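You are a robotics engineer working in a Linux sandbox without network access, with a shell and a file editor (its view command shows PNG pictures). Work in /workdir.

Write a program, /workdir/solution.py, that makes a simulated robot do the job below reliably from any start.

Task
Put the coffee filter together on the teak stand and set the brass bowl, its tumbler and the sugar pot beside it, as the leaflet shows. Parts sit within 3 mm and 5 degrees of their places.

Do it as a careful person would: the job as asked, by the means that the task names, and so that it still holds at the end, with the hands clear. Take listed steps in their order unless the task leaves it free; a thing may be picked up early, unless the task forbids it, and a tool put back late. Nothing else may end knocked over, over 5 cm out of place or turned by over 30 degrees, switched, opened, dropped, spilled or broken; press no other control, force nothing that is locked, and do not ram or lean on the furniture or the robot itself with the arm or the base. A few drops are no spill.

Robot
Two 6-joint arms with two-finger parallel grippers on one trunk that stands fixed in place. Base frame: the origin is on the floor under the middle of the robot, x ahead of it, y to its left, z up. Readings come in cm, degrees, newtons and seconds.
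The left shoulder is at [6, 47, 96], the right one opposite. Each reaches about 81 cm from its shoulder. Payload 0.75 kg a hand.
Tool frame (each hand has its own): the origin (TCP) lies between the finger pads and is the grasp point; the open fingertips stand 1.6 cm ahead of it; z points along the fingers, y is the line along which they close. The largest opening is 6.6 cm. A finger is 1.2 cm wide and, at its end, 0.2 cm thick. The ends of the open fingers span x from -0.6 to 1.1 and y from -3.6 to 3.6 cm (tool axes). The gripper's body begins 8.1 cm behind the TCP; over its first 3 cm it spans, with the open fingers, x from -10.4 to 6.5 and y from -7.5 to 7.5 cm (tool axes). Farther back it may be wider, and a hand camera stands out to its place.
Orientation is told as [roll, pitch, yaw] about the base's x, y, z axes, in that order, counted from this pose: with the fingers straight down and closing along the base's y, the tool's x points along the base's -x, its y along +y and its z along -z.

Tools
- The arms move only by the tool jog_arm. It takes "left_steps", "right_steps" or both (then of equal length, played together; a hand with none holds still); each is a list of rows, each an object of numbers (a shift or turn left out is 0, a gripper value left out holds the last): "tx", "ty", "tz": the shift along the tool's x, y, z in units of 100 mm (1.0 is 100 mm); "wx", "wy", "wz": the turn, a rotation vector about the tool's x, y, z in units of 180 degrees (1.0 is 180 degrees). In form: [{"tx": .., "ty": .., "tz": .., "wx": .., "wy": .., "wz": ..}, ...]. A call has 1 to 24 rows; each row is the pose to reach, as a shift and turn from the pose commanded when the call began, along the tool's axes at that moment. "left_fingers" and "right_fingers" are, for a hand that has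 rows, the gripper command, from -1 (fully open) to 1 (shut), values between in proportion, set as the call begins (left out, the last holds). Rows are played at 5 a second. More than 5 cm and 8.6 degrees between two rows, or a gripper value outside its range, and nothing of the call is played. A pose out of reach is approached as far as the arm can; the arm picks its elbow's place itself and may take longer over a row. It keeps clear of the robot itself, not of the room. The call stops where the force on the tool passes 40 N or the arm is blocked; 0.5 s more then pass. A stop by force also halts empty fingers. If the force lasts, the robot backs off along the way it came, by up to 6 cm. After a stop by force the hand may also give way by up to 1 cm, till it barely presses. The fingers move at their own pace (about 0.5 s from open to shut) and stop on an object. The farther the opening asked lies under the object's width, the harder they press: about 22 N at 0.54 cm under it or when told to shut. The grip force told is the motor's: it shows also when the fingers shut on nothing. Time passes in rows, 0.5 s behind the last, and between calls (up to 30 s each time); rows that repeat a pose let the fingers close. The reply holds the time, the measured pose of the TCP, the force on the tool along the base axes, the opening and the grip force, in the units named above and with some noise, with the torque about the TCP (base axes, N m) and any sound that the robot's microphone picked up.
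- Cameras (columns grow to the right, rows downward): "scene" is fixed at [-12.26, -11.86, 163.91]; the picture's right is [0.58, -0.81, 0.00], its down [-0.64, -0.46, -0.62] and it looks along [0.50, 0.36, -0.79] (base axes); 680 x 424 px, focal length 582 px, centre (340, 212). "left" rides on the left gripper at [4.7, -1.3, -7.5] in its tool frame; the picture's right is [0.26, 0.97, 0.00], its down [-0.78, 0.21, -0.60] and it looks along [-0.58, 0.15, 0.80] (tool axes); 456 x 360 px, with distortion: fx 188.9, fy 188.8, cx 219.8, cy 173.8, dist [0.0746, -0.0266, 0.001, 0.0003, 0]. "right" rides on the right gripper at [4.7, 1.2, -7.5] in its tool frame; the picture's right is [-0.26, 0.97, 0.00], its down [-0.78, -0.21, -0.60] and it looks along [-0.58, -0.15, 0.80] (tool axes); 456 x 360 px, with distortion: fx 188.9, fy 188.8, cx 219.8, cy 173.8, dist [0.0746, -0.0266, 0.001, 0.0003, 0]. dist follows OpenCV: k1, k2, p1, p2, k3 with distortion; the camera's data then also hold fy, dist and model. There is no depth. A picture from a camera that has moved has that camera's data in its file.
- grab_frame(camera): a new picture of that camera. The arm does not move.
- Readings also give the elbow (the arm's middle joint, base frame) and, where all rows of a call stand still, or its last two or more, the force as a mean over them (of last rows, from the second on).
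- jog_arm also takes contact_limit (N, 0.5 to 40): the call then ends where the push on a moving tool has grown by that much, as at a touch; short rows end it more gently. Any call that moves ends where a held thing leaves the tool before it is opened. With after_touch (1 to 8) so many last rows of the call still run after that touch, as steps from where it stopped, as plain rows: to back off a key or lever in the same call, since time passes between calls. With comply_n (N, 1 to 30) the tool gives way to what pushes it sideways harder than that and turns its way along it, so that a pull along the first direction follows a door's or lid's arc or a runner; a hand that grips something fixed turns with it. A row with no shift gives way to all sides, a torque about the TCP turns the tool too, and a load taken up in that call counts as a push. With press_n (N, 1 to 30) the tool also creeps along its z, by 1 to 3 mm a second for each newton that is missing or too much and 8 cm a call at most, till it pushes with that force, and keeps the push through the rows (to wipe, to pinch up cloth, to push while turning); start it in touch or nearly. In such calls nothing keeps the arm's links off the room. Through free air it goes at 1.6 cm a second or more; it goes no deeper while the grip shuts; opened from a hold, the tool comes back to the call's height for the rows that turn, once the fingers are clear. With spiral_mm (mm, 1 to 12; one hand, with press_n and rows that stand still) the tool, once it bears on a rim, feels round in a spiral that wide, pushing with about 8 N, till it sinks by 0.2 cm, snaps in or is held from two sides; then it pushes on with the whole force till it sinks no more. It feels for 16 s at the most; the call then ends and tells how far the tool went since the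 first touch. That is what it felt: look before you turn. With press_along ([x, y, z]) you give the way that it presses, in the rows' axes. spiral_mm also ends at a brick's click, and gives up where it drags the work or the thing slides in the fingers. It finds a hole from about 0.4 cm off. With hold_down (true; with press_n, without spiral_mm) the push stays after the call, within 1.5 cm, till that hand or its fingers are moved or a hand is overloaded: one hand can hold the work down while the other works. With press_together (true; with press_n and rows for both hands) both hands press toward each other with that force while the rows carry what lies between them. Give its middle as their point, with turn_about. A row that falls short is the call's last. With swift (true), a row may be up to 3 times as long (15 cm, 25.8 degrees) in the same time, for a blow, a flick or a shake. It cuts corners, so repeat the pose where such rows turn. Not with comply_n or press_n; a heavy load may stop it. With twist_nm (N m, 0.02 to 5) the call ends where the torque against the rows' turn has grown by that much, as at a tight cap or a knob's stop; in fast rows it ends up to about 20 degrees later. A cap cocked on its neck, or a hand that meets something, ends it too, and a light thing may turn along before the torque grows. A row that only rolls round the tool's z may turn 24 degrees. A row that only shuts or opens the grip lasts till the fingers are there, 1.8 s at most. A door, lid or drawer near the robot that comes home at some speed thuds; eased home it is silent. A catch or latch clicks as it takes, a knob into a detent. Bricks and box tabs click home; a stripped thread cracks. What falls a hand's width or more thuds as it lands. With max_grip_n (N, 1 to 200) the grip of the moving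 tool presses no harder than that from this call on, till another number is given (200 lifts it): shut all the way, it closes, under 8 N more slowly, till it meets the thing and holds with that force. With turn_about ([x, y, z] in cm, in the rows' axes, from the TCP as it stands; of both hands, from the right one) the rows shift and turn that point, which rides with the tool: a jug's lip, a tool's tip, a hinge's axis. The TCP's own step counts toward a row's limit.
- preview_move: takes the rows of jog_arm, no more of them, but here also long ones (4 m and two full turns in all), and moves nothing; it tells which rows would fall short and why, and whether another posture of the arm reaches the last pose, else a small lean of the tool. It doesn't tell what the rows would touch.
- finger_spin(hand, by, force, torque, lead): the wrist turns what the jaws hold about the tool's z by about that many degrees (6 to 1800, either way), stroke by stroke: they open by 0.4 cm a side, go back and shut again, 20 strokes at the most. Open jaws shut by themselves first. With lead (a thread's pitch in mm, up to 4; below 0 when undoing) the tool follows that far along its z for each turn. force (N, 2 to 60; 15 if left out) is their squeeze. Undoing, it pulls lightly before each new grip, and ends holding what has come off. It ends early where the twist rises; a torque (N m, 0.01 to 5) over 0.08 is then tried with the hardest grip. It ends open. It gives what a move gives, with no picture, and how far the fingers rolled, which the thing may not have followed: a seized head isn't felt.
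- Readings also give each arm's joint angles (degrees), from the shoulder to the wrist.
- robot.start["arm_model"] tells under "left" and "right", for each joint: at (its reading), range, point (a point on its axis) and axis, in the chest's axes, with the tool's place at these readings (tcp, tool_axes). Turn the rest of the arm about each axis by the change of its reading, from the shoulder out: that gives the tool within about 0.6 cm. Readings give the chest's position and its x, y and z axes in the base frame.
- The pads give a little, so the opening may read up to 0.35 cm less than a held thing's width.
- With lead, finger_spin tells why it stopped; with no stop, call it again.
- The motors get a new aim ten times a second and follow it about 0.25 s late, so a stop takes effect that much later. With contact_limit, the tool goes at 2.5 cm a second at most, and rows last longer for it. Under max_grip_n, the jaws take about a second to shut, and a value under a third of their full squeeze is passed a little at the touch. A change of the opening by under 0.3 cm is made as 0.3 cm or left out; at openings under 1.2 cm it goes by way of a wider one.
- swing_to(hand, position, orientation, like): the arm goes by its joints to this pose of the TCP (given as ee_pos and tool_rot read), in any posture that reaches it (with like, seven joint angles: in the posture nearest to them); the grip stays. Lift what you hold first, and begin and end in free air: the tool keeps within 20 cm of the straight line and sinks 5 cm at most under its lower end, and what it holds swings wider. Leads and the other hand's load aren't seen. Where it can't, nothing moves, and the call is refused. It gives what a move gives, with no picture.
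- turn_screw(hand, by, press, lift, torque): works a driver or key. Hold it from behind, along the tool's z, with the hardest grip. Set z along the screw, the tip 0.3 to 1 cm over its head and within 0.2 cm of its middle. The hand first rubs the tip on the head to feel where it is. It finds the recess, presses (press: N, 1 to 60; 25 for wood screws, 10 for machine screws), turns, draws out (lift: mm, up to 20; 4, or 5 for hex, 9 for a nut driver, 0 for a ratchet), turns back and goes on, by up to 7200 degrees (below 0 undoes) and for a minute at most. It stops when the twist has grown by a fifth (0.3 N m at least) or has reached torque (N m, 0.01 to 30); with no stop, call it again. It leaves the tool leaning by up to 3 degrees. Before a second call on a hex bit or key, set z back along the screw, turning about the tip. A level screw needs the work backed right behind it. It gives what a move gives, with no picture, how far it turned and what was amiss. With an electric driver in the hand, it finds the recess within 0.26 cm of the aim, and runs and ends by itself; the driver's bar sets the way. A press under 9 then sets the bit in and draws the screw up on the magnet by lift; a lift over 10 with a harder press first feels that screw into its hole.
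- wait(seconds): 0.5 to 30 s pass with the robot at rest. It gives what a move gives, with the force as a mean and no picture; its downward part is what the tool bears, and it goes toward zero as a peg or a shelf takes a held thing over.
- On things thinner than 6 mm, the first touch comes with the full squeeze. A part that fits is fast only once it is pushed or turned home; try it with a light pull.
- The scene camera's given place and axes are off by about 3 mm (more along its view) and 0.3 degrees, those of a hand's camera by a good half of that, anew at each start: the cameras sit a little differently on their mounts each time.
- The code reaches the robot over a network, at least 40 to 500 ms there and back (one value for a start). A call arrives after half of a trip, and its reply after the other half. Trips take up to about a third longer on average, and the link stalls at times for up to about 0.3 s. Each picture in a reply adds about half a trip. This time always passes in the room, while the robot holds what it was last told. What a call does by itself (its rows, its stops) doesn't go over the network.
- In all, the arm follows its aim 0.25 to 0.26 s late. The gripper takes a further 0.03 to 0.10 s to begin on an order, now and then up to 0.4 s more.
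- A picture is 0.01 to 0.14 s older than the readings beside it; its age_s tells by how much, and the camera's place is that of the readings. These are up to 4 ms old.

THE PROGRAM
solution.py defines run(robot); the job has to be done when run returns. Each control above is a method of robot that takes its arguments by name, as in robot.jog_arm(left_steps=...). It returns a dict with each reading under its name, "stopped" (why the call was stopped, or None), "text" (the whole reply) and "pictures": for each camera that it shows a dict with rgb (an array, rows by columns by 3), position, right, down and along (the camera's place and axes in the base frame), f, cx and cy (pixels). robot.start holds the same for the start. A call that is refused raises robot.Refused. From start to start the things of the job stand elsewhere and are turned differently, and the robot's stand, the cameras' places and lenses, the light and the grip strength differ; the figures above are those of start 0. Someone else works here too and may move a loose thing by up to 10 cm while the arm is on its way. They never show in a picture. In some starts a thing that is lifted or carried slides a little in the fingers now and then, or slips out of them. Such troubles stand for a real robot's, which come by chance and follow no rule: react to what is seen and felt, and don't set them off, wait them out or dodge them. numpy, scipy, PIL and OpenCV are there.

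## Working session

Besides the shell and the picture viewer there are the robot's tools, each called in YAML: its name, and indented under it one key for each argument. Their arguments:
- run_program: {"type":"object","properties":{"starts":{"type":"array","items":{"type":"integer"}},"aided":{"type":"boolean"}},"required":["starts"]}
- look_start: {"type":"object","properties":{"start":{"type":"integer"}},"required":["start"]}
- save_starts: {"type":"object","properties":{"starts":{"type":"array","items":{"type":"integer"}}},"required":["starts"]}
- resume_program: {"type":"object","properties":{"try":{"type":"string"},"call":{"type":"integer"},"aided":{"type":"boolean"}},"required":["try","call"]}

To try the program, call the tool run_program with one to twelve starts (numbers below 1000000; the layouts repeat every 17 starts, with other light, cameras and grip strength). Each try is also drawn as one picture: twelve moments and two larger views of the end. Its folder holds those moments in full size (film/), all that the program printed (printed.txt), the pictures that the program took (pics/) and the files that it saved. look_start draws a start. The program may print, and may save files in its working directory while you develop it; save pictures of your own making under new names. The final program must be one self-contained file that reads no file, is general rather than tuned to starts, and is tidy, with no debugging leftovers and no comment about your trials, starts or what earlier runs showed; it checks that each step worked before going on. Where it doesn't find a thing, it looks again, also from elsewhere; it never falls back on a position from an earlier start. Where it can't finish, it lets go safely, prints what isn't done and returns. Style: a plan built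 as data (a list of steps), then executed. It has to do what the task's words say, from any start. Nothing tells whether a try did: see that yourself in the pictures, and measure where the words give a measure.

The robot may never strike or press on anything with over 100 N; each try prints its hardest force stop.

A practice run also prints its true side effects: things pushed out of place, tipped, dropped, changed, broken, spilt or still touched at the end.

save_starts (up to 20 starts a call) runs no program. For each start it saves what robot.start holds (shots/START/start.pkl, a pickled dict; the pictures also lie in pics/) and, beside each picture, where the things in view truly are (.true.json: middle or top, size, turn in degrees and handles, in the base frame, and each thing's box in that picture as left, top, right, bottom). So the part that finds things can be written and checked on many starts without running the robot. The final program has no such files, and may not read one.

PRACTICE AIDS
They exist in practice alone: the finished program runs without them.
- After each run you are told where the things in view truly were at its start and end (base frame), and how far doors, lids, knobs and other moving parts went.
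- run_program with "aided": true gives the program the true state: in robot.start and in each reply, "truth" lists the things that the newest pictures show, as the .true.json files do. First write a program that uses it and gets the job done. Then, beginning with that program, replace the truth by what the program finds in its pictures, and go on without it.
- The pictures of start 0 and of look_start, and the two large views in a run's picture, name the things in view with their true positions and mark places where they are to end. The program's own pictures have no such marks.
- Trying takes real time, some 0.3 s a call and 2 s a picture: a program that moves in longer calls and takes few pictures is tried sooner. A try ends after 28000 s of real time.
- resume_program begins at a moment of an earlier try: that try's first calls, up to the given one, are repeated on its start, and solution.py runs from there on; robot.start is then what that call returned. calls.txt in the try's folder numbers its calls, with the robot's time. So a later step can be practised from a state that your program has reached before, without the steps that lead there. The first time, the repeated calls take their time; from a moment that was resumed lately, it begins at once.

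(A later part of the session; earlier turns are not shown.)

run_program:
  starts: [2,4,9,13,11,1]
  aided: true

```text
start 2: the program ran to its end; ended at 471 s after 300 calls; force stops 0; side effects: none; picture: runs/021_start2/film.png
truly, at the start (base frame, cm): empty lower pot middle [47.0, 36.3, 79.0], turned -94.0 degrees; upper coffee pot middle [39.0, 35.8, 79.6], turned -90.0 degrees; coffee plunger middle [37.7, 27.5, 78.0], turned -72.0 degrees; filter lid middle [32.6, 17.5, 77.3], turned -122.0 degrees; brass bowl middle [48.9, -4.1, 78.0], turned -80.0 degrees; brass tumbler middle [36.9, 6.8, 79.7], turned -6.0 degrees; sugar pot middle [37.1, -1.8, 78.1], turned -24.0 degrees; cucumber round middle [40.8, -14.3, 77.5], turned 52.0 degrees; cucumber round middle [40.8, -21.8, 77.5], turned 115.0 degrees; tomato round middle [48.2, -18.0, 77.6], turned 134.0 degrees; tomato ketchup bottle flip lid middle [62.5, 20.0, 96.0], turned to -0.0 degrees (shut 0.0, open 150.0); dial middle [61.0, 33.0, 80.8], turned to 0.0 degrees (shut 0.0, open 355.0); pale wooden board middle [44.5, -25.5, 76.6], turned -90.0 degrees; teak coffee stand middle [50.5, 17.3, 76.9], turned -90.0 degrees; tomato round middle [48.2, -25.5, 77.6], turned 6.0 degrees; leaflet middle [44.4, 63.5, 89.3], turned -90.0 degrees
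truly, at the end (base frame, cm): empty lower pot middle [50.4, 26.9, 80.0], turned 152.0 degrees; upper coffee pot middle [50.4, 26.9, 85.6], turned -149.0 degrees; filter lid middle [50.4, 26.9, 89.6], turned -126.0 degrees; brass bowl middle [50.4, 17.2, 79.0], turned 10.0 degrees; brass tumbler middle [50.5, 17.2, 81.1], turned -29.0 degrees; sugar pot middle [50.4, 7.7, 79.1], turned -8.0 degrees; cucumber round middle [40.8, -36.8, 77.5], turned 139.0 degrees; leaflet middle [44.4, 63.5, 89.3], turned -90.0 degrees; tomato round middle [48.2, -33.0, 77.6], turned -83.0 degrees; cucumber round middle [40.8, -21.8, 77.5], turned 115.0 degrees; pale wooden board middle [44.5, -25.5, 76.6], turned -90.0 degrees; tomato round middle [48.2, -25.5, 77.6], turned 6.0 degrees
truly, parts that move: tomato ketchup bottle flip lid turns from 0 (shut) to 150 (open) degrees: -0 at the start, -0 to -0 on the way, -0 at the end; dial turns from 0 (shut) to 355 (open) degrees: 0 at the start, 0 to 0 on the way, 0 at the end; lunch box lid turns from 0 (shut) to 105 (open) degrees: -0 at the start, -0 to -0 on the way, -0 at the end
Setback: the upper pot is not where it was
All parts are in their places.

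start 4: the program ran to its end; ended at 823 s after 537 calls; force stops 0; side effects: none; picture: runs/021_start4/film.png
truly, at the start (base frame, cm): empty lower pot middle [45.0, 21.9, 79.0], turned -83.0 degrees; upper coffee pot middle [30.2, 22.6, 79.6], turned -13.0 degrees; coffee plunger middle [29.7, 12.5, 78.0], turned 10.0 degrees; filter lid middle [33.2, 1.2, 77.3], turned -85.0 degrees; brass bowl middle [45.0, -17.7, 78.0], turned -90.0 degrees; brass tumbler middle [33.6, -8.1, 79.7], turned -96.0 degrees; sugar pot middle [32.6, -18.4, 78.1], turned -46.0 degrees; tomato ketchup bottle flip lid middle [57.5, 5.0, 96.0], turned to -0.0 degrees (shut 0.0, open 150.0); teak coffee stand middle [45.5, 2.3, 76.9], turned -90.0 degrees; tomato ketchup bottle middle [57.5, 5.0, 85.8], turned 82.0 degrees; cucumber round middle [35.8, -29.3, 77.5], turned 52.0 degrees; dial middle [56.0, 18.0, 80.8], turned to 0.0 degrees (shut 0.0, open 355.0); kitchen timer middle [56.0, 18.0, 77.7], turned 90.0 degrees; cucumber round middle [35.8, -36.8, 77.5], turned 115.0 degrees; tomato round middle [43.2, -33.0, 77.6], turned 134.0 degrees; leaflet middle [39.6, 48.7, 89.3], turned -89.0 degrees
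truly, at the end (base frame, cm): empty lower pot middle [44.6, 12.8, 80.0], turned -118.0 degrees; upper coffee pot middle [44.6, 12.8, 85.6], turned -100.0 degrees; filter lid middle [44.6, 12.8, 89.6], turned -95.0 degrees; brass bowl middle [45.2, 3.2, 79.0], turned -85.0 degrees; brass tumbler middle [45.3, 3.3, 81.1], turned -123.0 degrees; sugar pot middle [45.9, -6.2, 79.1], turned -21.0 degrees; leaflet middle [39.6, 48.7, 89.3], turned -89.0 degrees; cucumber round middle [35.8, -44.2, 77.5], turned -11.0 degrees; cucumber round middle [35.8, -36.8, 77.5], turned 115.0 degrees; cucumber round middle [35.8, -51.8, 77.5], turned 139.0 degrees; pale wooden board middle [39.5, -40.5, 76.6], turned -90.0 degrees; cucumber round middle [35.8, -29.3, 77.5], turned 52.0 degrees; tomato round middle [43.2, -40.5, 77.6], turned 6.0 degrees; tomato round middle [43.2, -48.0, 77.6], turned -83.0 degrees; tomato round middle [43.2, -33.0, 77.6], turned 134.0 degrees
truly, parts that move: tomato ketchup bottle flip lid turns from 0 (shut) to 150 (open) degrees: -0 at the start, -0 to -0 on the way, -0 at the end; dial turns from 0 (shut) to 355 (open) degrees: 0 at the start, 0 to 0.7 on the way, 0.7 at the end; lunch box lid turns from 0 (shut) to 105 (open) degrees: -0 at the start, -0 to -0 on the way, -0 at the end; sandwich press switch turns from -7 (shut) to 7 (open) degrees: -7 at the start, -7 to -7 on the way, -7 at the end
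Setback: the lower pot is not where it was
Setback: the lower pot does not go into its seat
Setback: the upper pot is not seen in the hand
Setback: the brass tumbler does not sit right
Setback: the brass tumbler does not sit right
Setback: the brass tumbler does not sit right
All parts are in their places.

start 9: the program ran to its end; ended at 591 s after 371 calls; force stops 0; side effects: none; picture: runs/021_start9/film.png
truly, at the start (base frame, cm): empty lower pot middle [44.5, 30.8, 79.0], turned -90.0 degrees; upper coffee pot middle [30.5, 31.7, 79.6], turned 30.0 degrees; coffee plunger middle [33.1, 21.7, 78.0], turned -99.0 degrees; filter lid middle [31.9, 11.7, 77.3], turned -95.0 degrees; brass bowl middle [45.4, -9.3, 78.0], turned 90.0 degrees; brass tumbler middle [32.6, 1.3, 79.7], turned -83.0 degrees; sugar pot middle [32.2, -11.5, 78.1], turned -175.0 degrees; cucumber round middle [35.8, -19.3, 77.5], turned 52.0 degrees; tomato round middle [43.2, -23.0, 77.6], turned 134.0 degrees; cucumber round middle [35.8, -26.8, 77.5], turned 115.0 degrees; tomato ketchup bottle flip lid middle [57.5, 15.0, 96.0], turned to -0.0 degrees (shut 0.0, open 150.0); small steel dip bowl middle [56.2, -5.0, 77.8], turned 90.0 degrees; teak coffee stand middle [45.5, 12.3, 76.9], turned -90.0 degrees; pale wooden board middle [39.5, -30.5, 76.6], turned -90.0 degrees; tomato round middle [43.2, -30.5, 77.6], turned 6.0 degrees; cucumber round middle [35.8, -34.2, 77.5], turned -11.0 degrees
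truly, at the end (base frame, cm): empty lower pot middle [45.4, 21.8, 80.0], turned -129.0 degrees; upper coffee pot middle [45.4, 21.8, 85.6], turned -18.0 degrees; filter lid middle [45.3, 21.8, 89.6], turned -95.0 degrees; brass bowl middle [45.4, 12.3, 79.0], turned 131.0 degrees; brass tumbler middle [45.5, 12.3, 81.1], turned -111.0 degrees; sugar pot middle [45.5, 2.7, 79.1], turned -154.0 degrees; cucumber round middle [35.8, -41.8, 77.5], turned 139.0 degrees; leaflet middle [39.4, 58.5, 89.3], turned -90.0 degrees; cucumber round middle [35.8, -34.2, 77.5], turned -11.0 degrees; tomato round middle [43.2, -38.0, 77.6], turned -83.0 degrees; cucumber round middle [35.8, -26.8, 77.5], turned 115.0 degrees; pale wooden board middle [39.5, -30.5, 76.6], turned -90.0 degrees; tomato round middle [43.2, -30.5, 77.6], turned 6.0 degrees; cucumber round middle [35.8, -19.3, 77.5], turned 52.0 degrees; tomato round middle [43.2, -23.0, 77.6], turned 134.0 degrees
truly, parts that move: tomato ketchup bottle flip lid turns from 0 (shut) to 150 (open) degrees: -0 at the start, -0 to -0 on the way, -0 at the end; dial turns from 0 (shut) to 355 (open) degrees: 0 at the start, 0 to 0 on the way, 0 at the end; lunch box lid turns from 0 (shut) to 105 (open) degrees: -0 at the start, -0 to -0 on the way, -0 at the end
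Setback: the plunger is not where it was
Setback: the plunger is not where it was
Setback: the plunger does not sit right
All parts are in their places.

start 13: the program ran to its end; ended at 371 s after 275 calls; force stops 0; side effects: none; picture: runs/021_start13/film.png
truly, at the start (base frame, cm): empty lower pot middle [48.8, 37.1, 79.0], turned -83.0 degrees; upper coffee pot middle [39.4, 35.3, 79.6], turned -87.0 degrees; coffee plunger middle [37.3, 27.2, 78.0], turned -53.0 degrees; filter lid middle [36.9, 16.4, 77.3], turned -81.0 degrees; brass bowl middle [50.0, -2.7, 78.0], turned -90.0 degrees; brass tumbler middle [38.6, 5.6, 79.7], turned -112.0 degrees; sugar pot middle [37.5, -5.7, 78.1], turned -150.0 degrees; cucumber round middle [40.8, -14.2, 77.5], turned 52.0 degrees; cucumber round middle [40.8, -21.7, 77.5], turned 115.0 degrees; tomato round middle [48.2, -18.0, 77.6], turned 134.0 degrees; pale wooden board middle [44.5, -25.5, 76.6], turned -90.0 degrees; teak coffee stand middle [50.5, 17.3, 76.9], turned -90.0 degrees; small steel dip bowl middle [61.2, 0.0, 77.8], turned 90.0 degrees; tomato round middle [48.2, -25.5, 77.6], turned 6.0 degrees; tomato ketchup bottle flip lid middle [62.5, 20.0, 96.0], turned to -0.0 degrees (shut 0.0, open 150.0); cucumber round middle [40.8, -29.2, 77.5], turned -11.0 degrees
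truly, at the end (base frame, cm): empty lower pot middle [50.5, 26.9, 80.0], turned -177.0 degrees; upper coffee pot middle [50.4, 26.9, 85.6], turned -130.0 degrees; filter lid middle [50.5, 26.8, 89.6], turned -63.0 degrees; brass bowl middle [50.4, 17.2, 79.0], turned -1.0 degrees; brass tumbler middle [50.5, 17.2, 81.1], turned -134.0 degrees; sugar pot middle [50.3, 7.7, 79.1], turned -111.0 degrees; cucumber round middle [40.8, -36.8, 77.5], turned 139.0 degrees; leaflet middle [44.6, 63.8, 89.3], turned -91.0 degrees; tomato round middle [48.2, -32.9, 77.6], turned -83.0 degrees; cucumber round middle [40.8, -21.7, 77.5], turned 115.0 degrees; pale wooden board middle [44.5, -25.5, 76.6], turned -90.0 degrees; tomato round middle [48.2, -25.5, 77.6], turned 6.0 degrees
truly, parts that move: tomato ketchup bottle flip lid turns from 0 (shut) to 150 (open) degrees: -0 at the start, -0 to -0 on the way, -0 at the end; dial turns from 0 (shut) to 355 (open) degrees: 0 at the start, 0 to 0 on the way, 0 at the end; lunch box lid turns from 0 (shut) to 105 (open) degrees: -0 at the start, -0 to -0 on the way, -0 at the end
All parts are in their places.

start 11: the program ran to its end; ended at 454 s after 289 calls; force stops 0; side effects: none; picture: runs/021_start11/film.png
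truly, at the start (base frame, cm): empty lower pot middle [54.1, 21.4, 79.0], turned -89.0 degrees; upper coffee pot middle [44.0, 20.8, 79.6], turned -90.0 degrees; coffee plunger middle [42.0, 10.6, 78.0], turned -98.0 degrees; filter lid middle [44.2, 2.6, 77.3], turned -94.0 degrees; brass bowl middle [55.0, -17.7, 78.0], turned -90.0 degrees; brass tumbler middle [44.3, -5.9, 79.7], turned -84.0 degrees; sugar pot middle [45.0, -16.3, 78.1], turned -171.0 degrees; cucumber round middle [45.8, -29.2, 77.5], turned 52.0 degrees; cucumber round middle [45.8, -36.7, 77.5], turned 115.0 degrees; tomato round middle [53.2, -33.0, 77.6], turned 134.0 degrees; teak coffee stand middle [55.5, 2.3, 76.9], turned -90.0 degrees; small steel dip bowl middle [66.2, -15.0, 77.8], turned 90.0 degrees; pale wooden board middle [49.5, -40.5, 76.6], turned -90.0 degrees; tomato round middle [53.2, -40.5, 77.6], turned 6.0 degrees; cucumber round middle [45.8, -44.2, 77.5], turned -11.0 degrees; tomato ketchup bottle flip lid middle [67.5, 5.0, 96.0], turned to -0.0 degrees (shut 0.0, open 150.0)
truly, at the end (base frame, cm): empty lower pot middle [55.5, 11.8, 80.0], turned -144.0 degrees; upper coffee pot middle [55.5, 11.9, 85.6], turned -134.0 degrees; filter lid middle [55.5, 11.9, 89.6], turned -106.0 degrees; brass bowl middle [55.6, 2.3, 79.0], turned -61.0 degrees; brass tumbler middle [55.6, 2.3, 81.1], turned -57.0 degrees; sugar pot middle [55.5, -7.2, 79.1], turned -153.0 degrees; leaflet middle [49.4, 48.5, 89.3], turned -90.0 degrees; cucumber round middle [45.8, -44.2, 77.5], turned -11.0 degrees; cucumber round middle [45.8, -36.7, 77.5], turned 115.0 degrees; cucumber round middle [45.8, -51.7, 77.5], turned 139.0 degrees; cucumber round middle [45.8, -29.2,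 77.5], turned 52.0 degrees; pale wooden board middle [49.5, -40.5, 76.6], turned -90.0 degrees; tomato round middle [53.2, -40.5, 77.6], turned 6.0 degrees; tomato round middle [53.2, -47.9, 77.6], turned -83.0 degrees; tomato round middle [53.2, -33.0, 77.6], turned 134.0 degrees
truly, parts that move: tomato ketchup bottle flip lid turns from 0 (shut) to 150 (open) degrees: -0 at the start, -0 to -0 on the way, -0 at the end; dial turns from 0 (shut) to 355 (open) degrees: 0 at the start, 0 to 0 on the way, 0 at the end; lunch box lid turns from 0 (shut) to 105 (open) degrees: -0 at the start, -0 to -0 on the way, -0 at the end
All parts are in their places.

start 1: the program ran to its end; ended at 451 s after 320 calls; force stops 0; side effects: none; picture: runs/021_start1/film.png
truly, at the start (base frame, cm): empty lower pot middle [50.0, 36.9, 79.0], turned -80.0 degrees; upper coffee pot middle [37.0, 36.0, 79.6], turned 112.0 degrees; coffee plunger middle [36.0, 27.0, 78.0], turned -99.0 degrees; filter lid middle [38.1, 16.8, 77.3], turned -103.0 degrees; brass bowl middle [50.3, -4.1, 78.0], turned 93.0 degrees; brass tumbler middle [35.9, 7.8, 79.7], turned -91.0 degrees; sugar pot middle [37.2, -0.6, 78.1], turned 15.0 degrees; cucumber round middle [40.8, -14.3, 77.5], turned 52.0 degrees; tomato round middle [48.2, -18.0, 77.6], turned 134.0 degrees; cucumber round middle [40.8, -21.8, 77.5], turned 115.0 degrees; tomato ketchup bottle flip lid middle [62.5, 20.0, 96.0], turned to -0.0 degrees (shut 0.0, open 150.0); teak coffee stand middle [50.5, 17.3, 76.9], turned -90.0 degrees; small steel dip bowl middle [61.2, 0.0, 77.8], turned 90.0 degrees; pale wooden board middle [44.5, -25.5, 76.6], turned -90.0 degrees; tomato round middle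 [48.2, -25.5, 77.6], turned 6.0 degrees; cucumber round middle [40.8, -29.2, 77.5], turned -11.0 degrees
truly, at the end (base frame, cm): empty lower pot middle [50.6, 27.0, 80.0], turned -123.0 degrees; upper coffee pot middle [50.6, 26.9, 85.6], turned 59.0 degrees; filter lid middle [50.5, 26.9, 89.6], turned -116.0 degrees; brass bowl middle [50.4, 17.3, 79.0], turned -176.0 degrees; brass tumbler middle [50.4, 17.3, 81.1], turned -113.0 degrees; sugar pot middle [50.4, 7.7, 79.1], turned 35.0 degrees; cucumber round middle [40.8, -36.8, 77.5], turned 139.0 degrees; cucumber round middle [40.8, -29.2, 77.5], turned -11.0 degrees; leaflet middle [44.4, 63.5, 89.3], turned -90.0 degrees; tomato round middle [48.2, -33.0, 77.6], turned -83.0 degrees; cucumber round middle [40.8, -21.8, 77.5], turned 115.0 degrees; pale wooden board middle [44.5, -25.5, 76.6], turned -90.0 degrees; tomato round middle [48.2, -25.5, 77.6], turned 6.0 degrees
truly, parts that move: tomato ketchup bottle flip lid turns from 0 (shut) to 150 (open) degrees: -0 at the start, -0 to -0 on the way, -0 at the end; dial turns from 0 (shut) to 355 (open) degrees: 0 at the start, 0 to 0 on the way, 0 at the end; lunch box lid turns from 0 (shut) to 105 (open) degrees: -0 at the start, -0 to -0 on the way, -0 at the end
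Setback: the upper pot is not seen in the hand
All parts are in their places.
```

```bash
cd /workdir/runs; cat 021_start4/notes.txt | cut -c1-170
```

```text
17 survey 4 []
17 grasp lower pot 1.3 left 3.4 [ 45.19  21.83  79.52   0.   -25.    40.  ]
19 sight lower pot teak  0.00/0 lower 0.17/151 [45.   21.67 76.  ] 0.0 0.0
19 SETBACK the lower pot is not where it was
35 survey 4 []
35 grasp lower pot 3.02 left 3.4 [ 50.84  22.15  79.56   0.   -35.    40.  ]
38 sight lower pot teak  0.00/0 lower 0.82/146 [50.46 21.61 76.  ] 0.0 0.44
40 sight lower pot teak  0.00/0 lower 0.84/152 [50.46 21.6  75.99] 0.0 0.01
45 at grasp 0.13
48 load lower 0.59/178 teak  0.00/0 [50.27 21.69 77.55] 1.65 [2.1  0.01 2.74] 5.61
59 load lower 0.53/178 teak  0.55/91 [45.42 11.71 78.75] 0.34 [ 2.1  -0.01  2.75] 5.61
61 load lower 0.55/178 teak  0.54/89 [45.68 11.63 78.08] 0.18 [ 2.1  -0.01  2.75] 5.61
65 load lower 0.48/178 teak  0.46/100 [46.3  11.5  77.03] 0.94 [1.69 0.05 3.09] 5.61
65 seat 0.04 [0. 0. 0.]
65    off [ 0.58 -0.04  0.03] 0.94
67 load lower 0.55/178 teak  0.50/71 [45.08 11.5  78.08] 0.82 [2.09 0.02 2.75] 5.61
72 load lower 0.50/178 teak  0.46/99 [46.14 11.59 77.01] 1.56 [1.66 0.08 3.13] 5.61
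72 seat 0.05 [-0.1   0.02  0.  ]
72    off [0.58 0.01 0.01] 1.56
74 load lower 0.58/178 teak  0.52/89 [45.13 11.46 78.19] 1.4 [2.11 0.   2.74] 5.61
82 load lower 0.50/178 teak  0.46/101 [46.1  11.63 77.01] 1.47 [1.6  0.09 3.18] 5.61
82 seat 0.07 [0.05 0.   0.  ]
82    off [0.69 0.07 0.01] 1.47
84 load lower 0.60/178 teak  0.49/70 [44.78 11.61 78.14] 1.61 [ 2.11 -0.01  2.73] 5.61
87 load lower 0.49/178 teak  0.45/98 [45.69 11.67 77.04] 1.68 [1.78 0.02 3.03] 5.61
87 seat 0.05 [-0.1   0.12  0.  ]
87    off [0.53 0.05 0.04] 1.68
90 load lower 0.59/178 teak  0.48/71 [44.59 11.62 78.19] 0.3 [ 2.08 -0.    2.78] 5.61
94 load lower 0.48/178 teak  0.45/97 [45.32 11.84 76.98] 0.32 [1.67 0.08 3.1 ] 5.61
94 seat 0.04 [-0.25  0.03  0.  ]
94    off [ 0.48  0.15 -0.02] 0.32
96 load lower 0.55/178 teak  0.44/78 [44.12 11.44 78.2 ] 0.4 [2.09 0.01 2.75] 5.61
101 load lower 0.55/178 teak  0.47/95 [44.78 11.52 77.51] 0.57 [2.08 0.01 2.75] 5.61
101 seat 0.06 [-0.1  -0.21  0.  ]
101    off [ 0.09 -0.15  0.51] 0.57
101 SETBACK the lower pot does not go into its seat
114 aside [ 45.36  22.03  79.79   0.11 -28.61  47.01] 6.36
119 inspect lower pot True -0.02
133 survey 4 []
133 grasp lower pot 1.13 left 3.4 [ 45.19  21.5   79.52   0.   -25.    40.  ]
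135 sight lower pot teak  0.00/0 lower 0.69/175 [45.27 21.75 76.  ] 0.0 0.49
137 sight lower pot teak  0.00/0 lower 0.65/175 [45.27 21.75 75.99] 0.0 0.01
140 at grasp 0.1
143 load lower 0.66/176 teak  0.66/15 [45.55 21.62 77.89] 0.51 [1.7  0.01 3.05] 5.67
152 load lower 0.67/176 teak  0.60/87 [44.54 11.68 79.  ] 0.16 [ 1.71 -0.01  3.05] 5.67
154 load lower 0.63/176 teak  0.58/85 [44.87 11.72 78.19] 0.26 [ 1.71 -0.01  3.05] 5.67
162 load lower 0.56/176 teak  0.49/74 [44.79 11.67 76.98] 0.24 [ 1.71 -0.02  3.05] 5.67
162 seat 0.04 [0. 0. 0.]
162    off [ 0.1   0.02 -0.02] 0.24
165 sight lower pot teak  0.67/137 lower 0.69/178 [44.79 11.62 76.98] 0.03 0.05
165    off [ 0.08 -0.03 -0.02] 0.03
165 grasp upper pot 3.04 left 4.6 [ 30.67  23.21  80.78  -0.   -40.    90.  ]
167 sight upper pot teak  0.00/0 upper 0.73/144 [31.07 22.33 76.  ] 0.0 0.78
169 sight upper pot teak  0.00/0 upper 0.76/144 [31.08 22.32 76.  ] 0.0 0.01
175 at grasp 0.08
178 load upper 0.32/144 teak  0.00/0 [31.18 22.22 77.96] 0.51 [3.24 0.   3.56] 5.64
178 SETBACK the upper pot is not seen in the hand
179    slide? 0.31892693 144 [3.05 0.02 3.71] 1.48
179    slide? 0.31195775 144 [3.32 0.05 3.47] 1.64
179    slide? 0.30221972 144 [3.32 0.06 3.47] 1.63
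179    slide? 0.08032723 144 [4.86 0.   5.25] 0.9
179    slide? 0.11043288 144 [ 5.18 -0.    6.03] 1.27
179    slide? 0.10709447 144 [ 5.19 -0.    6.03] 1.13
181    slide? 0.20757255 144 [3.43 0.03 4.35] 15.63
181    slide? 0.53104675 144 [ 3.65 -0.02  5.72] 4.82
181    slide? 0.5310444 144 [ 3.65 -0.02  5.72] 4.81
181    slide? 0.53103495 144 [ 3.64 -0.02  5.73] 4.79
181    slide? 0.53104776 144 [ 3.64 -0.02  5.73] 4.77
181    slide? 0.53101915 144 [ 3.63 -0.02  5.74] 4.75
181 SLID [ 3.65 -0.02  5.72] 5.64
183    slide? 0.5402564 144 [ 3.62 -0.01  5.74] 4.72
183    slide? 0.5403428 144 [ 3.63 -0.01  5.73] 4.82
183    slide? 0.54030067 144 [ 3.63 -0.01  5.73] 4.81
183    slide? 0.54508847 144 [ 3.62 -0.01  5.74] 4.77
183    slide? 0.54032403 144 [ 3.62 -0.01  5.74] 4.77
183    slide? 0.5309282 144 [ 3.61 -0.01  5.75] 4.74
185    slide? 0.5636634 144 [ 3.63 -0.01  5.73] 7.49
185    slide? 0.55704623 144 [ 3.64 -0.01  5.72] 7.6
185    slide? 0.5569928 144 [ 3.64 -0.01  5.73] 7.58
185    slide? 0.5618628 144 [ 3.63 -0.01  5.73] 7.55
185    slide? 0.56188583 144 [ 3.63 -0.01  5.73] 7.53
185    slide? 0.5558559 144 [ 3.62 -0.01  5.74] 7.51
185 aside [ 31.2   20.97  83.01   0.07 -22.47  42.23] 7.34
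190 inspect upper pot True -0.11990157
192 review teak  0.77/275 lower 0.73/171
206 survey 4 []
206 grasp upper pot 1.6 left 4.6 [ 30.53  21.16  80.72   0.   -25.    40.  ]
208 sight upper pot teak  0.74/52 upper 0.77/144 [30.72 20.57 76.  ] 0.0 0.58
210 sight upper pot teak  0.73/52 upper 0.74/144 [30.7  20.56 76.01] 0.0 0.02
213 at grasp 0.11
216 load upper 0.70/144 teak  0.70/33 [30.61 20.7  78.07] 0.33 [2.19 0.01 4.16] 5.64
229 load upper 0.76/144 teak  0.65/79 lower 0.63/75 [44.84 11.44 85.92] 0.3 [ 2.16 -0.02  4.17] 5.64
231 load upper 0.73/144 teak  0.66/80 lower 0.75/35 [44.88 11.64 82.99] 2.07 [ 2.2  -0.03  4.54] 5.61
235 load upper 0.74/144 teak  0.66/87 lower 0.51/54 [44.87 11.67 81.91] 0.09 [ 2.19 -0.02  4.55] 5.61
235 seat 0.05 [0. 0. 0.]
235    off [ 0.12  0.05 -0.09] 0.09
238 sight upper pot teak  0.62/134 upper 0.82/144 [44.85 11.6  81.89] 0.56 0.07
238    off [ 0.14  0.02 -0.11] 0.56
238 grasp plunger 0.51 left 3.4 [ 30.14  12.67  79.96   0.   -15.     0.  ]
240 sight plunger teak  0.71/90 plung 0.65/83 [30.45 12.63 76.01] 0.0 0.45
242 sight plunger teak  0.67/95 plung 0.67/82 [30.47 12.62 76.02] 0.0 0.02
245 at grasp 0.05
248 load plung 0.75/70 teak  0.00/0 [30.56 12.72 77.98] 0.63 [1.16 0.   3.84] 1.23
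261 load plung 0.73/70 teak  0.76/211 upper 0.82/71 [44.78 11.72 92.3 ] 0.27 [ 1.22 -0.03  3.77] 1.23
263 load plung 0.79/70 teak  0.74/205 upper 0.81/65 [44.85 11.81 89.62] 0.28 [ 1.22 -0.01  3.77] 1.23
270 load plung 0.78/31 teak  0.69/203 upper 0.68/56 [44.82 11.61 85.11] 0.38 [ 1.21 -0.01  3.75] 1.23
270 seat 0.04 [0. 0. 0.]
270    off [ 0.03 -0.04  0.11] 0.38
273 sight plunger teak  0.75/231 plung 0.52/49 [44.58 11.66 85.3 ] 2.41 0.31
273    off [-0.23  0.01  0.3 ] 2.41
273 grasp lid 0.42 left 2.2 [ 33.32   1.33  79.33   0.   -15.     0.  ]
275 sight lid teak  0.66/147 lid 0.75/115 [33.6   1.21 76.01] 0.0 0.29
278 sight lid teak  0.60/152 lid 0.79/113 [33.6   1.18 76.01] 0.0 0.02
282 at grasp 0.12
285 load lid 0.76/86 teak  0.50/25 [33.52  1.52 77.73] 0.56 [ 0.69 -0.01  3.18] 1.65
298 load lid 0.71/86 teak  0.74/170 upper 0.63/44 [44.83 11.36 92.07] 0.4 [ 0.7  -0.02  3.14] 1.65
301 load lid 0.76/86 teak  0.70/163 upper 0.00/0 [44.92 11.66 89.49] 0.36 [ 0.69 -0.02  3.14] 1.65
307 load lid 0.79/84 teak  0.68/164 upper 0.30/54 [44.83 11.54 88.31] 1.1 [ 0.68 -0.04  3.13] 1.65
307 seat 0.04 [0. 0. 0.]
307    off [ 0.05 -0.09  0.06] 1.1
310 sight lid teak  0.72/187 lid 0.76/93 [44.79 11.54 88.27] 0.94 0.04
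310    off [ 0.05 -0.07  0.02] 0.94
310 grasp brass bowl 1.72 right 3.9 [ 44.1  -21.85  79.01  14.    -5.   -20.  ]
315 sight brass bowl teak  0.54/58 brass 0.70/177 [ 44.81 -18.01  75.99] 0.0 0.38
318 sight brass bowl teak  0.43/52 brass 0.74/174 [ 44.77 -18.02  75.99] 0.0 0.03
322 at grasp 0.08
325 load brass 0.54/122 teak  0.35/14 [ 44.66 -17.92  77.98] 0.83 [0.64 2.86 3.68] 0.48
340 load brass 0.64/124 teak  0.69/76 [45.03  1.89 79.15] 0.59 [0.63 2.84 3.62] 0.48
342 load brass 0.66/124 teak  0.71/65 [44.94  1.96 78.23] 0.25 [0.64 2.86 3.65] 0.48
346 load brass 0.64/122 teak  0.66/52 [45.02  2.   77.13] 0.2 [0.65 2.82 3.59] 0.48
346 seat 0.05 [0. 0. 0.]
346    off [0.01 0.01 0.13] 0.2
349 sight brass bowl teak  0.75/77 brass 0.61/166 [45.04  1.99 76.97] 0.47 0.16
349    off [ 0.06 -0.02 -0.03] 0.47
349 grasp brass tumbler 0.33 right 7.3 [ 33.68 -10.34  81.34   6.    -5.     0.  ]
351 sight brass tumbler teak  0.75/140 brass 0.68/154 [33.62 -8.04 76.01] 0.0 0.29
353 sight brass tumbler teak  0.71/126 brass 0.66/149 [33.6  -8.05 76.03] 0.0 0.03
358 at grasp 0.09
361 load brass 0.65/87 teak  0.59/20 [33.58 -8.13 77.85] 0.53 [0.84 1.75 5.47] 0.42
374 load brass 0.60/86 teak  0.72/91 brass 0.70/124 [45.01  1.74 83.95] 0.55 [0.83 1.7  5.47] 0.42
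377 load brass 0.61/67 teak  0.75/72 brass 0.75/90 [45.09  2.25 77.97] 0.98 [0.88 1.78 5.52] 0.42
385 load brass 0.62/67 teak  0.74/69 brass 0.72/87 [44.96  2.17 77.33] 0.91 [0.94 1.89 5.56] 0.42
385 seat 0.16 [0. 0. 0.]
385    off [-0.1   0.12 -0.07] 0.91
388 sight brass tumbler teak  0.75/86 brass 0.68/118 [44.82  1.88 77.37] 0.31 0.32
388    off [-0.25 -0.15 -0.03] 0.31
388 SETBACK the brass tumbler does not sit right
390 inspect brass tumbler True 0.7152585
390     teak  0.77/174 brass 0.74/154
390 grasp brass tumbler 0.36 right 7.3 [ 43.95  -0.31  82.74   5.23  -4.91 -29.93]
392 sight brass tumbler teak  0.72/122 brass 0.71/135 [44.8   1.89 77.38] 0.71 0.06
395 sight brass tumbler teak  0.71/117 brass 0.70/133 [44.8   1.9  77.38] 0.82 0.01
395    off [-0.14 -0.11 -0.02] 0.82
399 at grasp 0.05
402 load brass 0.57/66 teak  0.74/70 [44.8   1.84 79.04] 0.41 [0.79 1.8  5.44] 0.42
407 load brass 0.58/85 teak  0.73/97 brass 0.71/122 [45.14  1.96 83.75] 0.18 [0.81 1.82 5.44] 0.42
409 load brass 0.60/66 teak  0.76/71 brass 0.73/90 [45.19  2.29 77.64] 0.52 [0.83 1.88 5.47] 0.42
414 load brass 0.58/66 teak  0.74/70 brass 0.73/89 [45.2   2.45 77.38] 0.78 [0.9  1.91 5.49] 0.42
414 seat 0.03 [0. 0. 0.]
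414    off [ 0.02  0.17 -0.02] 0.78
417 load brass 0.61/66 teak  0.75/72 brass 0.72/94 [45.27  2.14 77.58] 0.21 [0.9  1.93 5.5 ] 0.42
420 load brass 0.60/60 teak  0.77/69 brass 0.70/90 [45.21  2.31 77.54] 1.84 [0.88 2.12 4.99] 0.39
420 seat 0.03 [-0.01 -0.09  0.  ]
420    off [0.02 0.01 0.14] 1.84
423 sight brass tumbler teak  0.75/85 brass 0.70/114 [45.26  1.83 77.39] 0.13 0.51
423    off [ 0.11 -0.45 -0.01] 0.13
423 SETBACK the brass tumbler does not sit right
425 inspect brass tumbler True 0.592455
425     teak  0.75/173 brass 0.75/154
425 grasp brass tumbler 0.37 right 7.3 [ 44.44  -0.39  82.7    5.42  -5.31 -29.95]
427 sight brass tumbler teak  0.73/120 brass 0.74/136 [45.24  1.82 77.37] 0.64 0.1
429 sight brass tumbler teak  0.71/120 brass 0.72/134 [45.24  1.82 77.41] 0.73 0.03
429    off [ 0.16 -0.43  0.  ] 0.73
433 at grasp 0.11
436 load brass 0.62/66 teak  0.74/72 [45.2   1.55 79.06] 0.8 [0.83 1.86 5.52] 0.42
441 load brass 0.63/84 teak  0.74/94 brass 0.73/122 [45.19  2.15 83.81] 1.11 [0.81 1.73 5.47] 0.42
444 load brass 0.61/66 teak  0.73/71 brass 0.72/88 [45.21  2.5  77.53] 0.6 [0.87 1.81 5.52] 0.42
452 load brass 0.60/67 teak  0.70/71 brass 0.70/89 [45.32  2.37 77.42] 0.11 [0.91 1.82 5.53] 0.42
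452 seat 0.14 [0. 0. 0.]
452    off [-0.   -0.06  0.02] 0.11
455 sight brass tumbler teak  0.74/89 brass 0.66/119 [45.09  2.12 77.38] 0.36 0.34
455    off [-0.19 -0.31 -0.02] 0.36
455 SETBACK the brass tumbler does not sit right
457 inspect brass tumbler True 0.7496978
457     teak  0.78/176 brass 0.74/154
457 grasp brass tumbler 0.42 right 7.3 [ 44.7   -0.24  82.75   5.79 -10.1  -19.96]
459 sight brass tumbler teak  0.72/123 brass 0.71/140 [45.05  2.07 77.39] 0.34 0.08
461 sight brass tumbler teak  0.70/118 brass 0.69/134 [45.01  2.06 77.42] 0.47 0.05
461    off [-0.24 -0.33  0.02] 0.47
465 at grasp 0.08
468 load brass 0.62/63 teak  0.70/87 [45.12  1.86 79.42] 0.7 [1.35 1.89 5.4 ] 0.42
473 load brass 0.62/84 teak  0.74/121 brass 0.70/115 [45.39  2.27 84.  ] 1.37 [1.26 1.77 5.35] 0.42
476 load brass 0.63/64 teak  0.70/91 brass 0.71/94 [45.39  2.74 77.8 ] 1.06 [1.34 1.86 5.39] 0.42
484 load brass 0.67/63 teak  0.67/90 brass 0.71/91 [45.45  2.67 77.37] 0.45 [1.36 1.89 5.41] 0.42
484 seat 0.08 [0. 0. 0.]
484    off [ 0.05  0.06 -0.03] 0.45
487 sight brass tumbler teak  0.74/104 brass 0.70/117 [45.44  2.61 77.43] 0.18 0.08
487    off [ 0.01 -0.02  0.03] 0.18
487 grasp sugar pot 1.45 right 2.8 [ 32.27 -18.67  78.87   0.   -15.     0.  ]
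489 sight sugar pot teak  0.00/0 sugar 0.72/95 [ 31.89 -18.86  76.01] 0.0 0.22
492 sight sugar pot teak  0.51/15 sugar 0.72/95 [ 32.03 -18.7   76.02] 0.0 0.21
497 at grasp 0.04
500 load sugar 0.56/96 teak  0.00/0 [ 32.   -18.58  78.23] 0.47 [ 0.99 -0.    2.69] 5.1
515 load sugar 0.72/96 teak  0.66/75 [45.5  -7.08 78.96] 0.36 [1.01 0.   2.68] 5.1
517 load sugar 0.76/96 teak  0.58/70 [45.68 -7.17 78.1 ] 0.33 [1.02 0.   2.68] 5.1
523 load sugar 0.63/96 teak  0.60/74 [45.75 -6.93 77.06] 0.4 [1.   0.01 2.69] 5.1
523 seat 0.05 [0. 0. 0.]
523    off [0.08 0.13 0.06] 0.4
526 sight sugar pot teak  0.64/104 sugar 0.65/96 [45.75 -6.95 77.04] 0.27 0.03
526    off [0.06 0.09 0.04] 0.27
528 review teak  0.75/139 sugar 0.53/99
530 review teak  0.76/139 brass 0.77/154
535 review teak  0.77/93 lid 0.72/95
```

```bash
cd /workdir/dev; export OMP_NUM_THREADS=1 OPENBLAS_NUM_THREADS=1; cat rp.py; cat tr.py; python tr.py 021_start4 40 105 'empty lower pot' 'teak coffee stand' | cut -c1-200
```

```text
"""python rp.py RUN [-o] [-n] [call[:x0,y0,x1,y1] ...]: replays a run (its own code with -o), prints notes with call numbers (-n), overlays of the measure() at those calls"""
import sys
from lib import *
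import lib
args=[a for a in sys.argv[1:] if a[0]!='-']
R=Replay(args[0]); want={int(a.split(':')[0]):a.partition(':')[2] for a in args[1:]}
if '-o' in sys.argv:
    ns={'__name__':'x'}; exec(open(R.D['dir']+'/solution.py').read().split('import pickle as _pk')[0],ns)
    _s=ns['EdgeFit'].solve
    def keep(self,values,cov,*a):
        out=_s(self,values,cov,*a); self.v0,self.c0,self.out=values,cov,out; return out
    ns['EdgeFit'].solve=keep
else: ns=vars(lib)
def note(*items):
    if '-n' in sys.argv: print(R.i,*(np.round(i,2) if isinstance(i,(float,np.ndarray)) else i for i in items))
ns['note']=note
W=ns['Workplace']; _m=W.measure; ims=[]; labels=[]
def measure(self,arm,picture,*a,**k):
    shift=self.shift_stand; pend=[]
    keep=[(b,b.pose) for b in (arm.held,self.stand,*self.bodies.values()) if b]
    fits=_m(self,arm,picture,*a,**k)
    if R.i in want:
        now=[(b,b.pose) for b,_ in keep]
        for b,p in keep: b.pose=p
        im=overlay(fits,3)
        for b,p in now: b.pose=p
        if want[R.i]:
            x0,y0,x1,y1=(3*int(v) for v in want[R.i].split(',')); im=im[y0:y1,x0:x1]
        s=min(684/im.shape[1],540/im.shape[0]); im=cv2.resize(im,None,fx=s,fy=s,interpolation=cv2.INTER_AREA)
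        o=np.zeros((540,684,3),'uint8'); o[:im.shape[0],:im.shape[1]]=im; ims.append(o); labels.append(str(R.i))
        t=R.D['calls'][R.i-1][2].get('truth')
        if t and '-t' in sys.argv: print({k:(v['centre'],v['tilt']) for k,v in things(t).items() if k in NAMES.values() or 'stand' in k})
    if want and R.i>=max(want): raise End('done')
    return fits
W.measure=measure
try: ns['run'](R)
except End as e: print(e)
if ims: montage(ims,'/workdir/pics/rp.png',cols=min(2,len(ims)),labels=labels)
"""python tr.py RUN from to NAME...: true centres per call"""
from lib import *
D=load(sys.argv[1]); lo,hi=map(int,sys.argv[2:4])
for i,(n,kw,r) in enumerate(D['calls'],1):
    if lo<=i<=hi:
        s=kw.get('hand') or kw.get('camera') or ('left' if 'left_steps' in kw else 'right'); t=things(r.get('truth') or [])
        print(i,n[:4],s[0],*([r[s+'_ee_pos'],r[s+'_opening']] if s+'_ee_pos' in r else []),*[f"{w}{v['centre']}t{v.get('tilt')}" for w in sys.argv[4:] for k,v in t.items() if w in k and 'steel' not in k and 'flip' not in k])
40 grab l empty lower pot[50.1, 22.0, 79.0]t0 teak coffee stand[45.5, 2.3, 76.9]t0
41 jog_ l [50.07, 23.0, 84.55] 6.6 empty lower pot[50.1, 22.0, 79.0]t0 teak coffee stand[45.5, 2.3, 76.9]t0
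42 jog_ l [50.01, 23.04, 84.44] 6.6 empty lower pot[50.1, 22.0, 79.0]t0 teak coffee stand[45.5, 2.3, 76.9]t0
43 jog_ l [49.86, 23.16, 79.28] 6.6 empty lower pot[50.1, 22.0, 79.0]t0 teak coffee stand[45.5, 2.3, 76.9]t0
44 jog_ l [49.95, 23.08, 79.34] 6.6 empty lower pot[50.1, 22.0, 79.0]t0 teak coffee stand[45.5, 2.3, 76.9]t0
45 jog_ l [50.07, 23.01, 79.37] 6.6 empty lower pot[50.1, 22.0, 79.0]t0 teak coffee stand[45.5, 2.3, 76.9]t0
46 jog_ l [50.07, 23.02, 79.38] 5.61 empty lower pot[50.1, 22.0, 79.0]t0 teak coffee stand[45.5, 2.3, 76.9]t0
47 jog_ l [49.82, 23.12, 80.92] 5.61 empty lower pot[49.9, 22.1, 80.6]t1 teak coffee stand[45.5, 2.3, 76.9]t0
48 grab l empty lower pot[49.9, 22.1, 80.6]t1 teak coffee stand[45.5, 2.3, 76.9]t0
49 jog_ l [49.74, 23.11, 82.24] 5.61 empty lower pot[49.8, 22.1, 81.9]t1 teak coffee stand[45.5, 2.3, 76.9]t0
50 grab l empty lower pot[49.8, 22.1, 81.9]t1 teak coffee stand[45.5, 2.3, 76.9]t0
51 jog_ l [48.67, 20.66, 82.23] 5.61 empty lower pot[48.6, 19.6, 81.9]t1 teak coffee stand[45.5, 2.3, 76.9]t0
52 grab l empty lower pot[48.7, 19.6, 81.9]t1 teak coffee stand[45.5, 2.3, 76.9]t0
53 jog_ l [47.57, 18.25, 82.3] 5.61 empty lower pot[47.5, 17.1, 81.9]t1 teak coffee stand[45.5, 2.3, 76.9]t0
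54 grab l empty lower pot[47.5, 17.1, 81.9]t1 teak coffee stand[45.5, 2.3, 76.9]t0
55 jog_ l [46.67, 15.77, 82.3] 5.61 empty lower pot[46.4, 14.5, 81.9]t1 teak coffee stand[45.5, 2.3, 76.9]t0
56 grab l empty lower pot[46.4, 14.5, 81.9]t1 teak coffee stand[45.5, 2.3, 76.9]t0
57 jog_ l [45.57, 13.22, 82.17] 5.61 empty lower pot[45.2, 12.0, 81.7]t1 teak coffee stand[45.5, 2.3, 76.9]t0
58 grab l empty lower pot[45.2, 12.0, 81.7]t1 teak coffee stand[45.5, 2.3, 76.9]t0
59 grab l empty lower pot[45.2, 12.0, 81.7]t1 teak coffee stand[45.5, 2.3, 76.9]t0
60 jog_ l [45.82, 13.14, 81.51] 5.61 empty lower pot[45.4, 11.9, 81.1]t2 teak coffee stand[45.5, 2.3, 76.9]t0
61 grab l empty lower pot[45.4, 11.9, 81.1]t2 teak coffee stand[45.5, 2.3, 76.9]t0
62 jog_ l [45.92, 13.13, 81.65] 5.61 empty lower pot[45.5, 11.9, 81.2]t2 teak coffee stand[45.5, 2.3, 76.9]t0
63 jog_ l [45.83, 13.15, 81.57] 5.61 empty lower pot[45.4, 11.9, 81.1]t1 teak coffee stand[45.5, 2.3, 76.9]t0
64 jog_ l [45.95, 12.96, 80.49] 5.61 empty lower pot[45.5, 11.7, 80.1]t1 teak coffee stand[45.5, 2.2, 76.9]t0
65 grab l empty lower pot[45.5, 11.7, 80.1]t1 teak coffee stand[45.5, 2.2, 76.9]t0
66 jog_ l [45.19, 12.96, 81.48] 5.61 empty lower pot[44.8, 11.7, 81.0]t0 teak coffee stand[45.4, 2.3, 76.9]t0
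67 grab l empty lower pot[44.8, 11.7, 81.0]t0 teak coffee stand[45.4, 2.3, 76.9]t0
68 jog_ l [45.59, 12.99, 81.61] 5.61 empty lower pot[45.2, 11.7, 81.2]t1 teak coffee stand[45.4, 2.3, 76.9]t0
69 jog_ l [45.56, 13.01, 81.57] 5.61 empty lower pot[45.1, 11.8, 81.1]t1 teak coffee stand[45.4, 2.3, 76.9]t0
70 jog_ l [45.52, 13.11, 81.55] 5.61 empty lower pot[45.1, 11.9, 81.1]t1 teak coffee stand[45.4, 2.3, 76.9]t0
71 jog_ l [45.66, 13.03, 80.51] 5.61 empty lower pot[45.2, 11.8, 80.1]t1 teak coffee stand[45.4, 2.3, 76.9]t0
72 grab l empty lower pot[45.2, 11.8, 80.1]t1 teak coffee stand[45.4, 2.3, 76.9]t0
73 jog_ l [45.19, 12.93, 81.58] 5.61 empty lower pot[44.8, 11.7, 81.2]t0 teak coffee stand[45.2, 2.3, 76.9]t0
74 grab l empty lower pot[44.8, 11.7, 81.2]t0 teak coffee stand[45.2, 2.3, 76.9]t0
75 jog_ l [45.48, 13.04, 81.54] 5.61 empty lower pot[45.1, 11.8, 81.1]t1 teak coffee stand[45.2, 2.3, 76.9]t0
76 jog_ l [45.38, 13.03, 81.5] 5.61 empty lower pot[45.0, 11.8, 81.1]t1 teak coffee stand[45.2, 2.3, 76.9]t0
77 jog_ l [45.37, 13.05, 81.45] 5.61 empty lower pot[45.0, 11.8, 81.0]t1 teak coffee stand[45.2, 2.3, 76.9]t0
78 jog_ l [45.37, 13.14, 81.48] 5.61 empty lower pot[45.0, 11.9, 81.1]t1 teak coffee stand[45.2, 2.3, 76.9]t0
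79 jog_ l [45.36, 13.12, 81.48] 5.61 empty lower pot[45.0, 11.9, 81.0]t1 teak coffee stand[45.2, 2.3, 76.9]t0
80 jog_ l [45.42, 13.06, 81.57] 5.61 empty lower pot[45.0, 11.8, 81.1]t1 teak coffee stand[45.2, 2.3, 76.9]t0
81 jog_ l [45.5, 13.05, 80.5] 5.61 empty lower pot[45.1, 11.8, 80.0]t1 teak coffee stand[45.3, 2.2, 76.9]t0
82 grab l empty lower pot[45.1, 11.8, 80.0]t1 teak coffee stand[45.3, 2.2, 76.9]t0
83 jog_ l [44.83, 13.07, 81.53] 5.61 empty lower pot[44.4, 11.8, 81.1]t1 teak coffee stand[45.1, 2.3, 76.9]t0
84 grab l empty lower pot[44.4, 11.9, 81.1]t1 teak coffee stand[45.1, 2.3, 76.9]t0
85 jog_ l [45.07, 13.23, 81.6] 5.61 empty lower pot[44.7, 12.0, 81.2]t1 teak coffee stand[45.1, 2.3, 76.9]t0
86 jog_ l [45.25, 13.21, 80.5] 5.61 empty lower pot[44.8, 11.9, 80.1]t1 teak coffee stand[45.1, 2.3, 76.9]t0
87 grab l empty lower pot[44.8, 11.9, 80.1]t1 teak coffee stand[45.1, 2.3, 76.9]t0
88 jog_ l [44.41, 13.27, 81.61] 5.61 empty lower pot[44.0, 12.0, 81.2]t0 teak coffee stand[44.9, 2.4, 76.9]t0
89 jog_ l [44.5, 13.15, 81.61] 5.61 empty lower pot[44.1, 11.9, 81.2]t0 teak coffee stand[44.9, 2.4, 76.9]t0
90 grab l empty lower pot[44.1, 11.9, 81.2]t0 teak coffee stand[44.9, 2.4, 76.9]t0
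91 jog_ l [44.63, 13.27, 81.64] 5.61 empty lower pot[44.2, 12.0, 81.2]t0 teak coffee stand[44.9, 2.4, 76.9]t0
92 jog_ l [44.59, 13.28, 81.58] 5.61 empty lower pot[44.2, 12.0, 81.1]t0 teak coffee stand[44.9, 2.4, 76.9]t0
93 jog_ l [44.72, 13.3, 80.45] 5.61 empty lower pot[44.3, 12.0, 80.0]t0 teak coffee stand[44.9, 2.4, 76.9]t0
94 grab l empty lower pot[44.3, 12.0, 80.0]t0 teak coffee stand[44.9, 2.4, 76.9]t0
95 jog_ l [44.01, 12.95, 81.61] 5.61 empty lower pot[43.6, 11.7, 81.2]t1 teak coffee stand[44.7, 2.5, 76.9]t0
96 grab l empty lower pot[43.6, 11.7, 81.2]t1 teak coffee stand[44.7, 2.5, 76.9]t0
97 jog_ l [44.41, 13.12, 81.67] 5.61 empty lower pot[44.0, 11.9, 81.2]t1 teak coffee stand[44.7, 2.5, 76.9]t0
98 jog_ l [44.48, 13.12, 81.61] 5.61 empty lower pot[44.1, 11.9, 81.2]t1 teak coffee stand[44.7, 2.5, 76.9]t0
99 jog_ l [44.48, 13.04, 81.61] 5.61 empty lower pot[44.0, 11.8, 81.2]t1 teak coffee stand[44.7, 2.5, 76.9]t0
100 jog_ l [44.67, 13.02, 80.94] 5.61 empty lower pot[44.2, 11.8, 80.5]t2 teak coffee stand[44.8, 2.4, 76.9]t0
101 grab l empty lower pot[44.2, 11.8, 80.5]t2 teak coffee stand[44.8, 2.4, 76.9]t0
102 grab l empty lower pot[44.2, 11.8, 80.5]t2 teak coffee stand[44.8, 2.4, 76.9]t0
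103 jog_ l [44.62, 13.07, 82.65] 5.61 empty lower pot[44.2, 11.8, 82.2]t2 teak coffee stand[44.8, 2.4, 76.9]t0
104 grab l empty lower pot[44.2, 11.8, 82.2]t2 teak coffee stand[44.8, 2.4, 76.9]t0
105 jog_ l [44.76, 15.53, 82.57] 5.61 empty lower pot[44.5, 14.3, 82.2]t1 teak coffee stand[44.8, 2.4, 76.9]t0
```

```bash
cd /workdir/dev; export OMP_NUM_THREADS=1 OPENBLAS_NUM_THREADS=1; python rp.py 021_start4 61 65 178 216
```

```text
Setback: the lower pot is not where it was
Setback: the lower pot does not go into its seat
Setback: the upper pot is not seen in the hand
done
```

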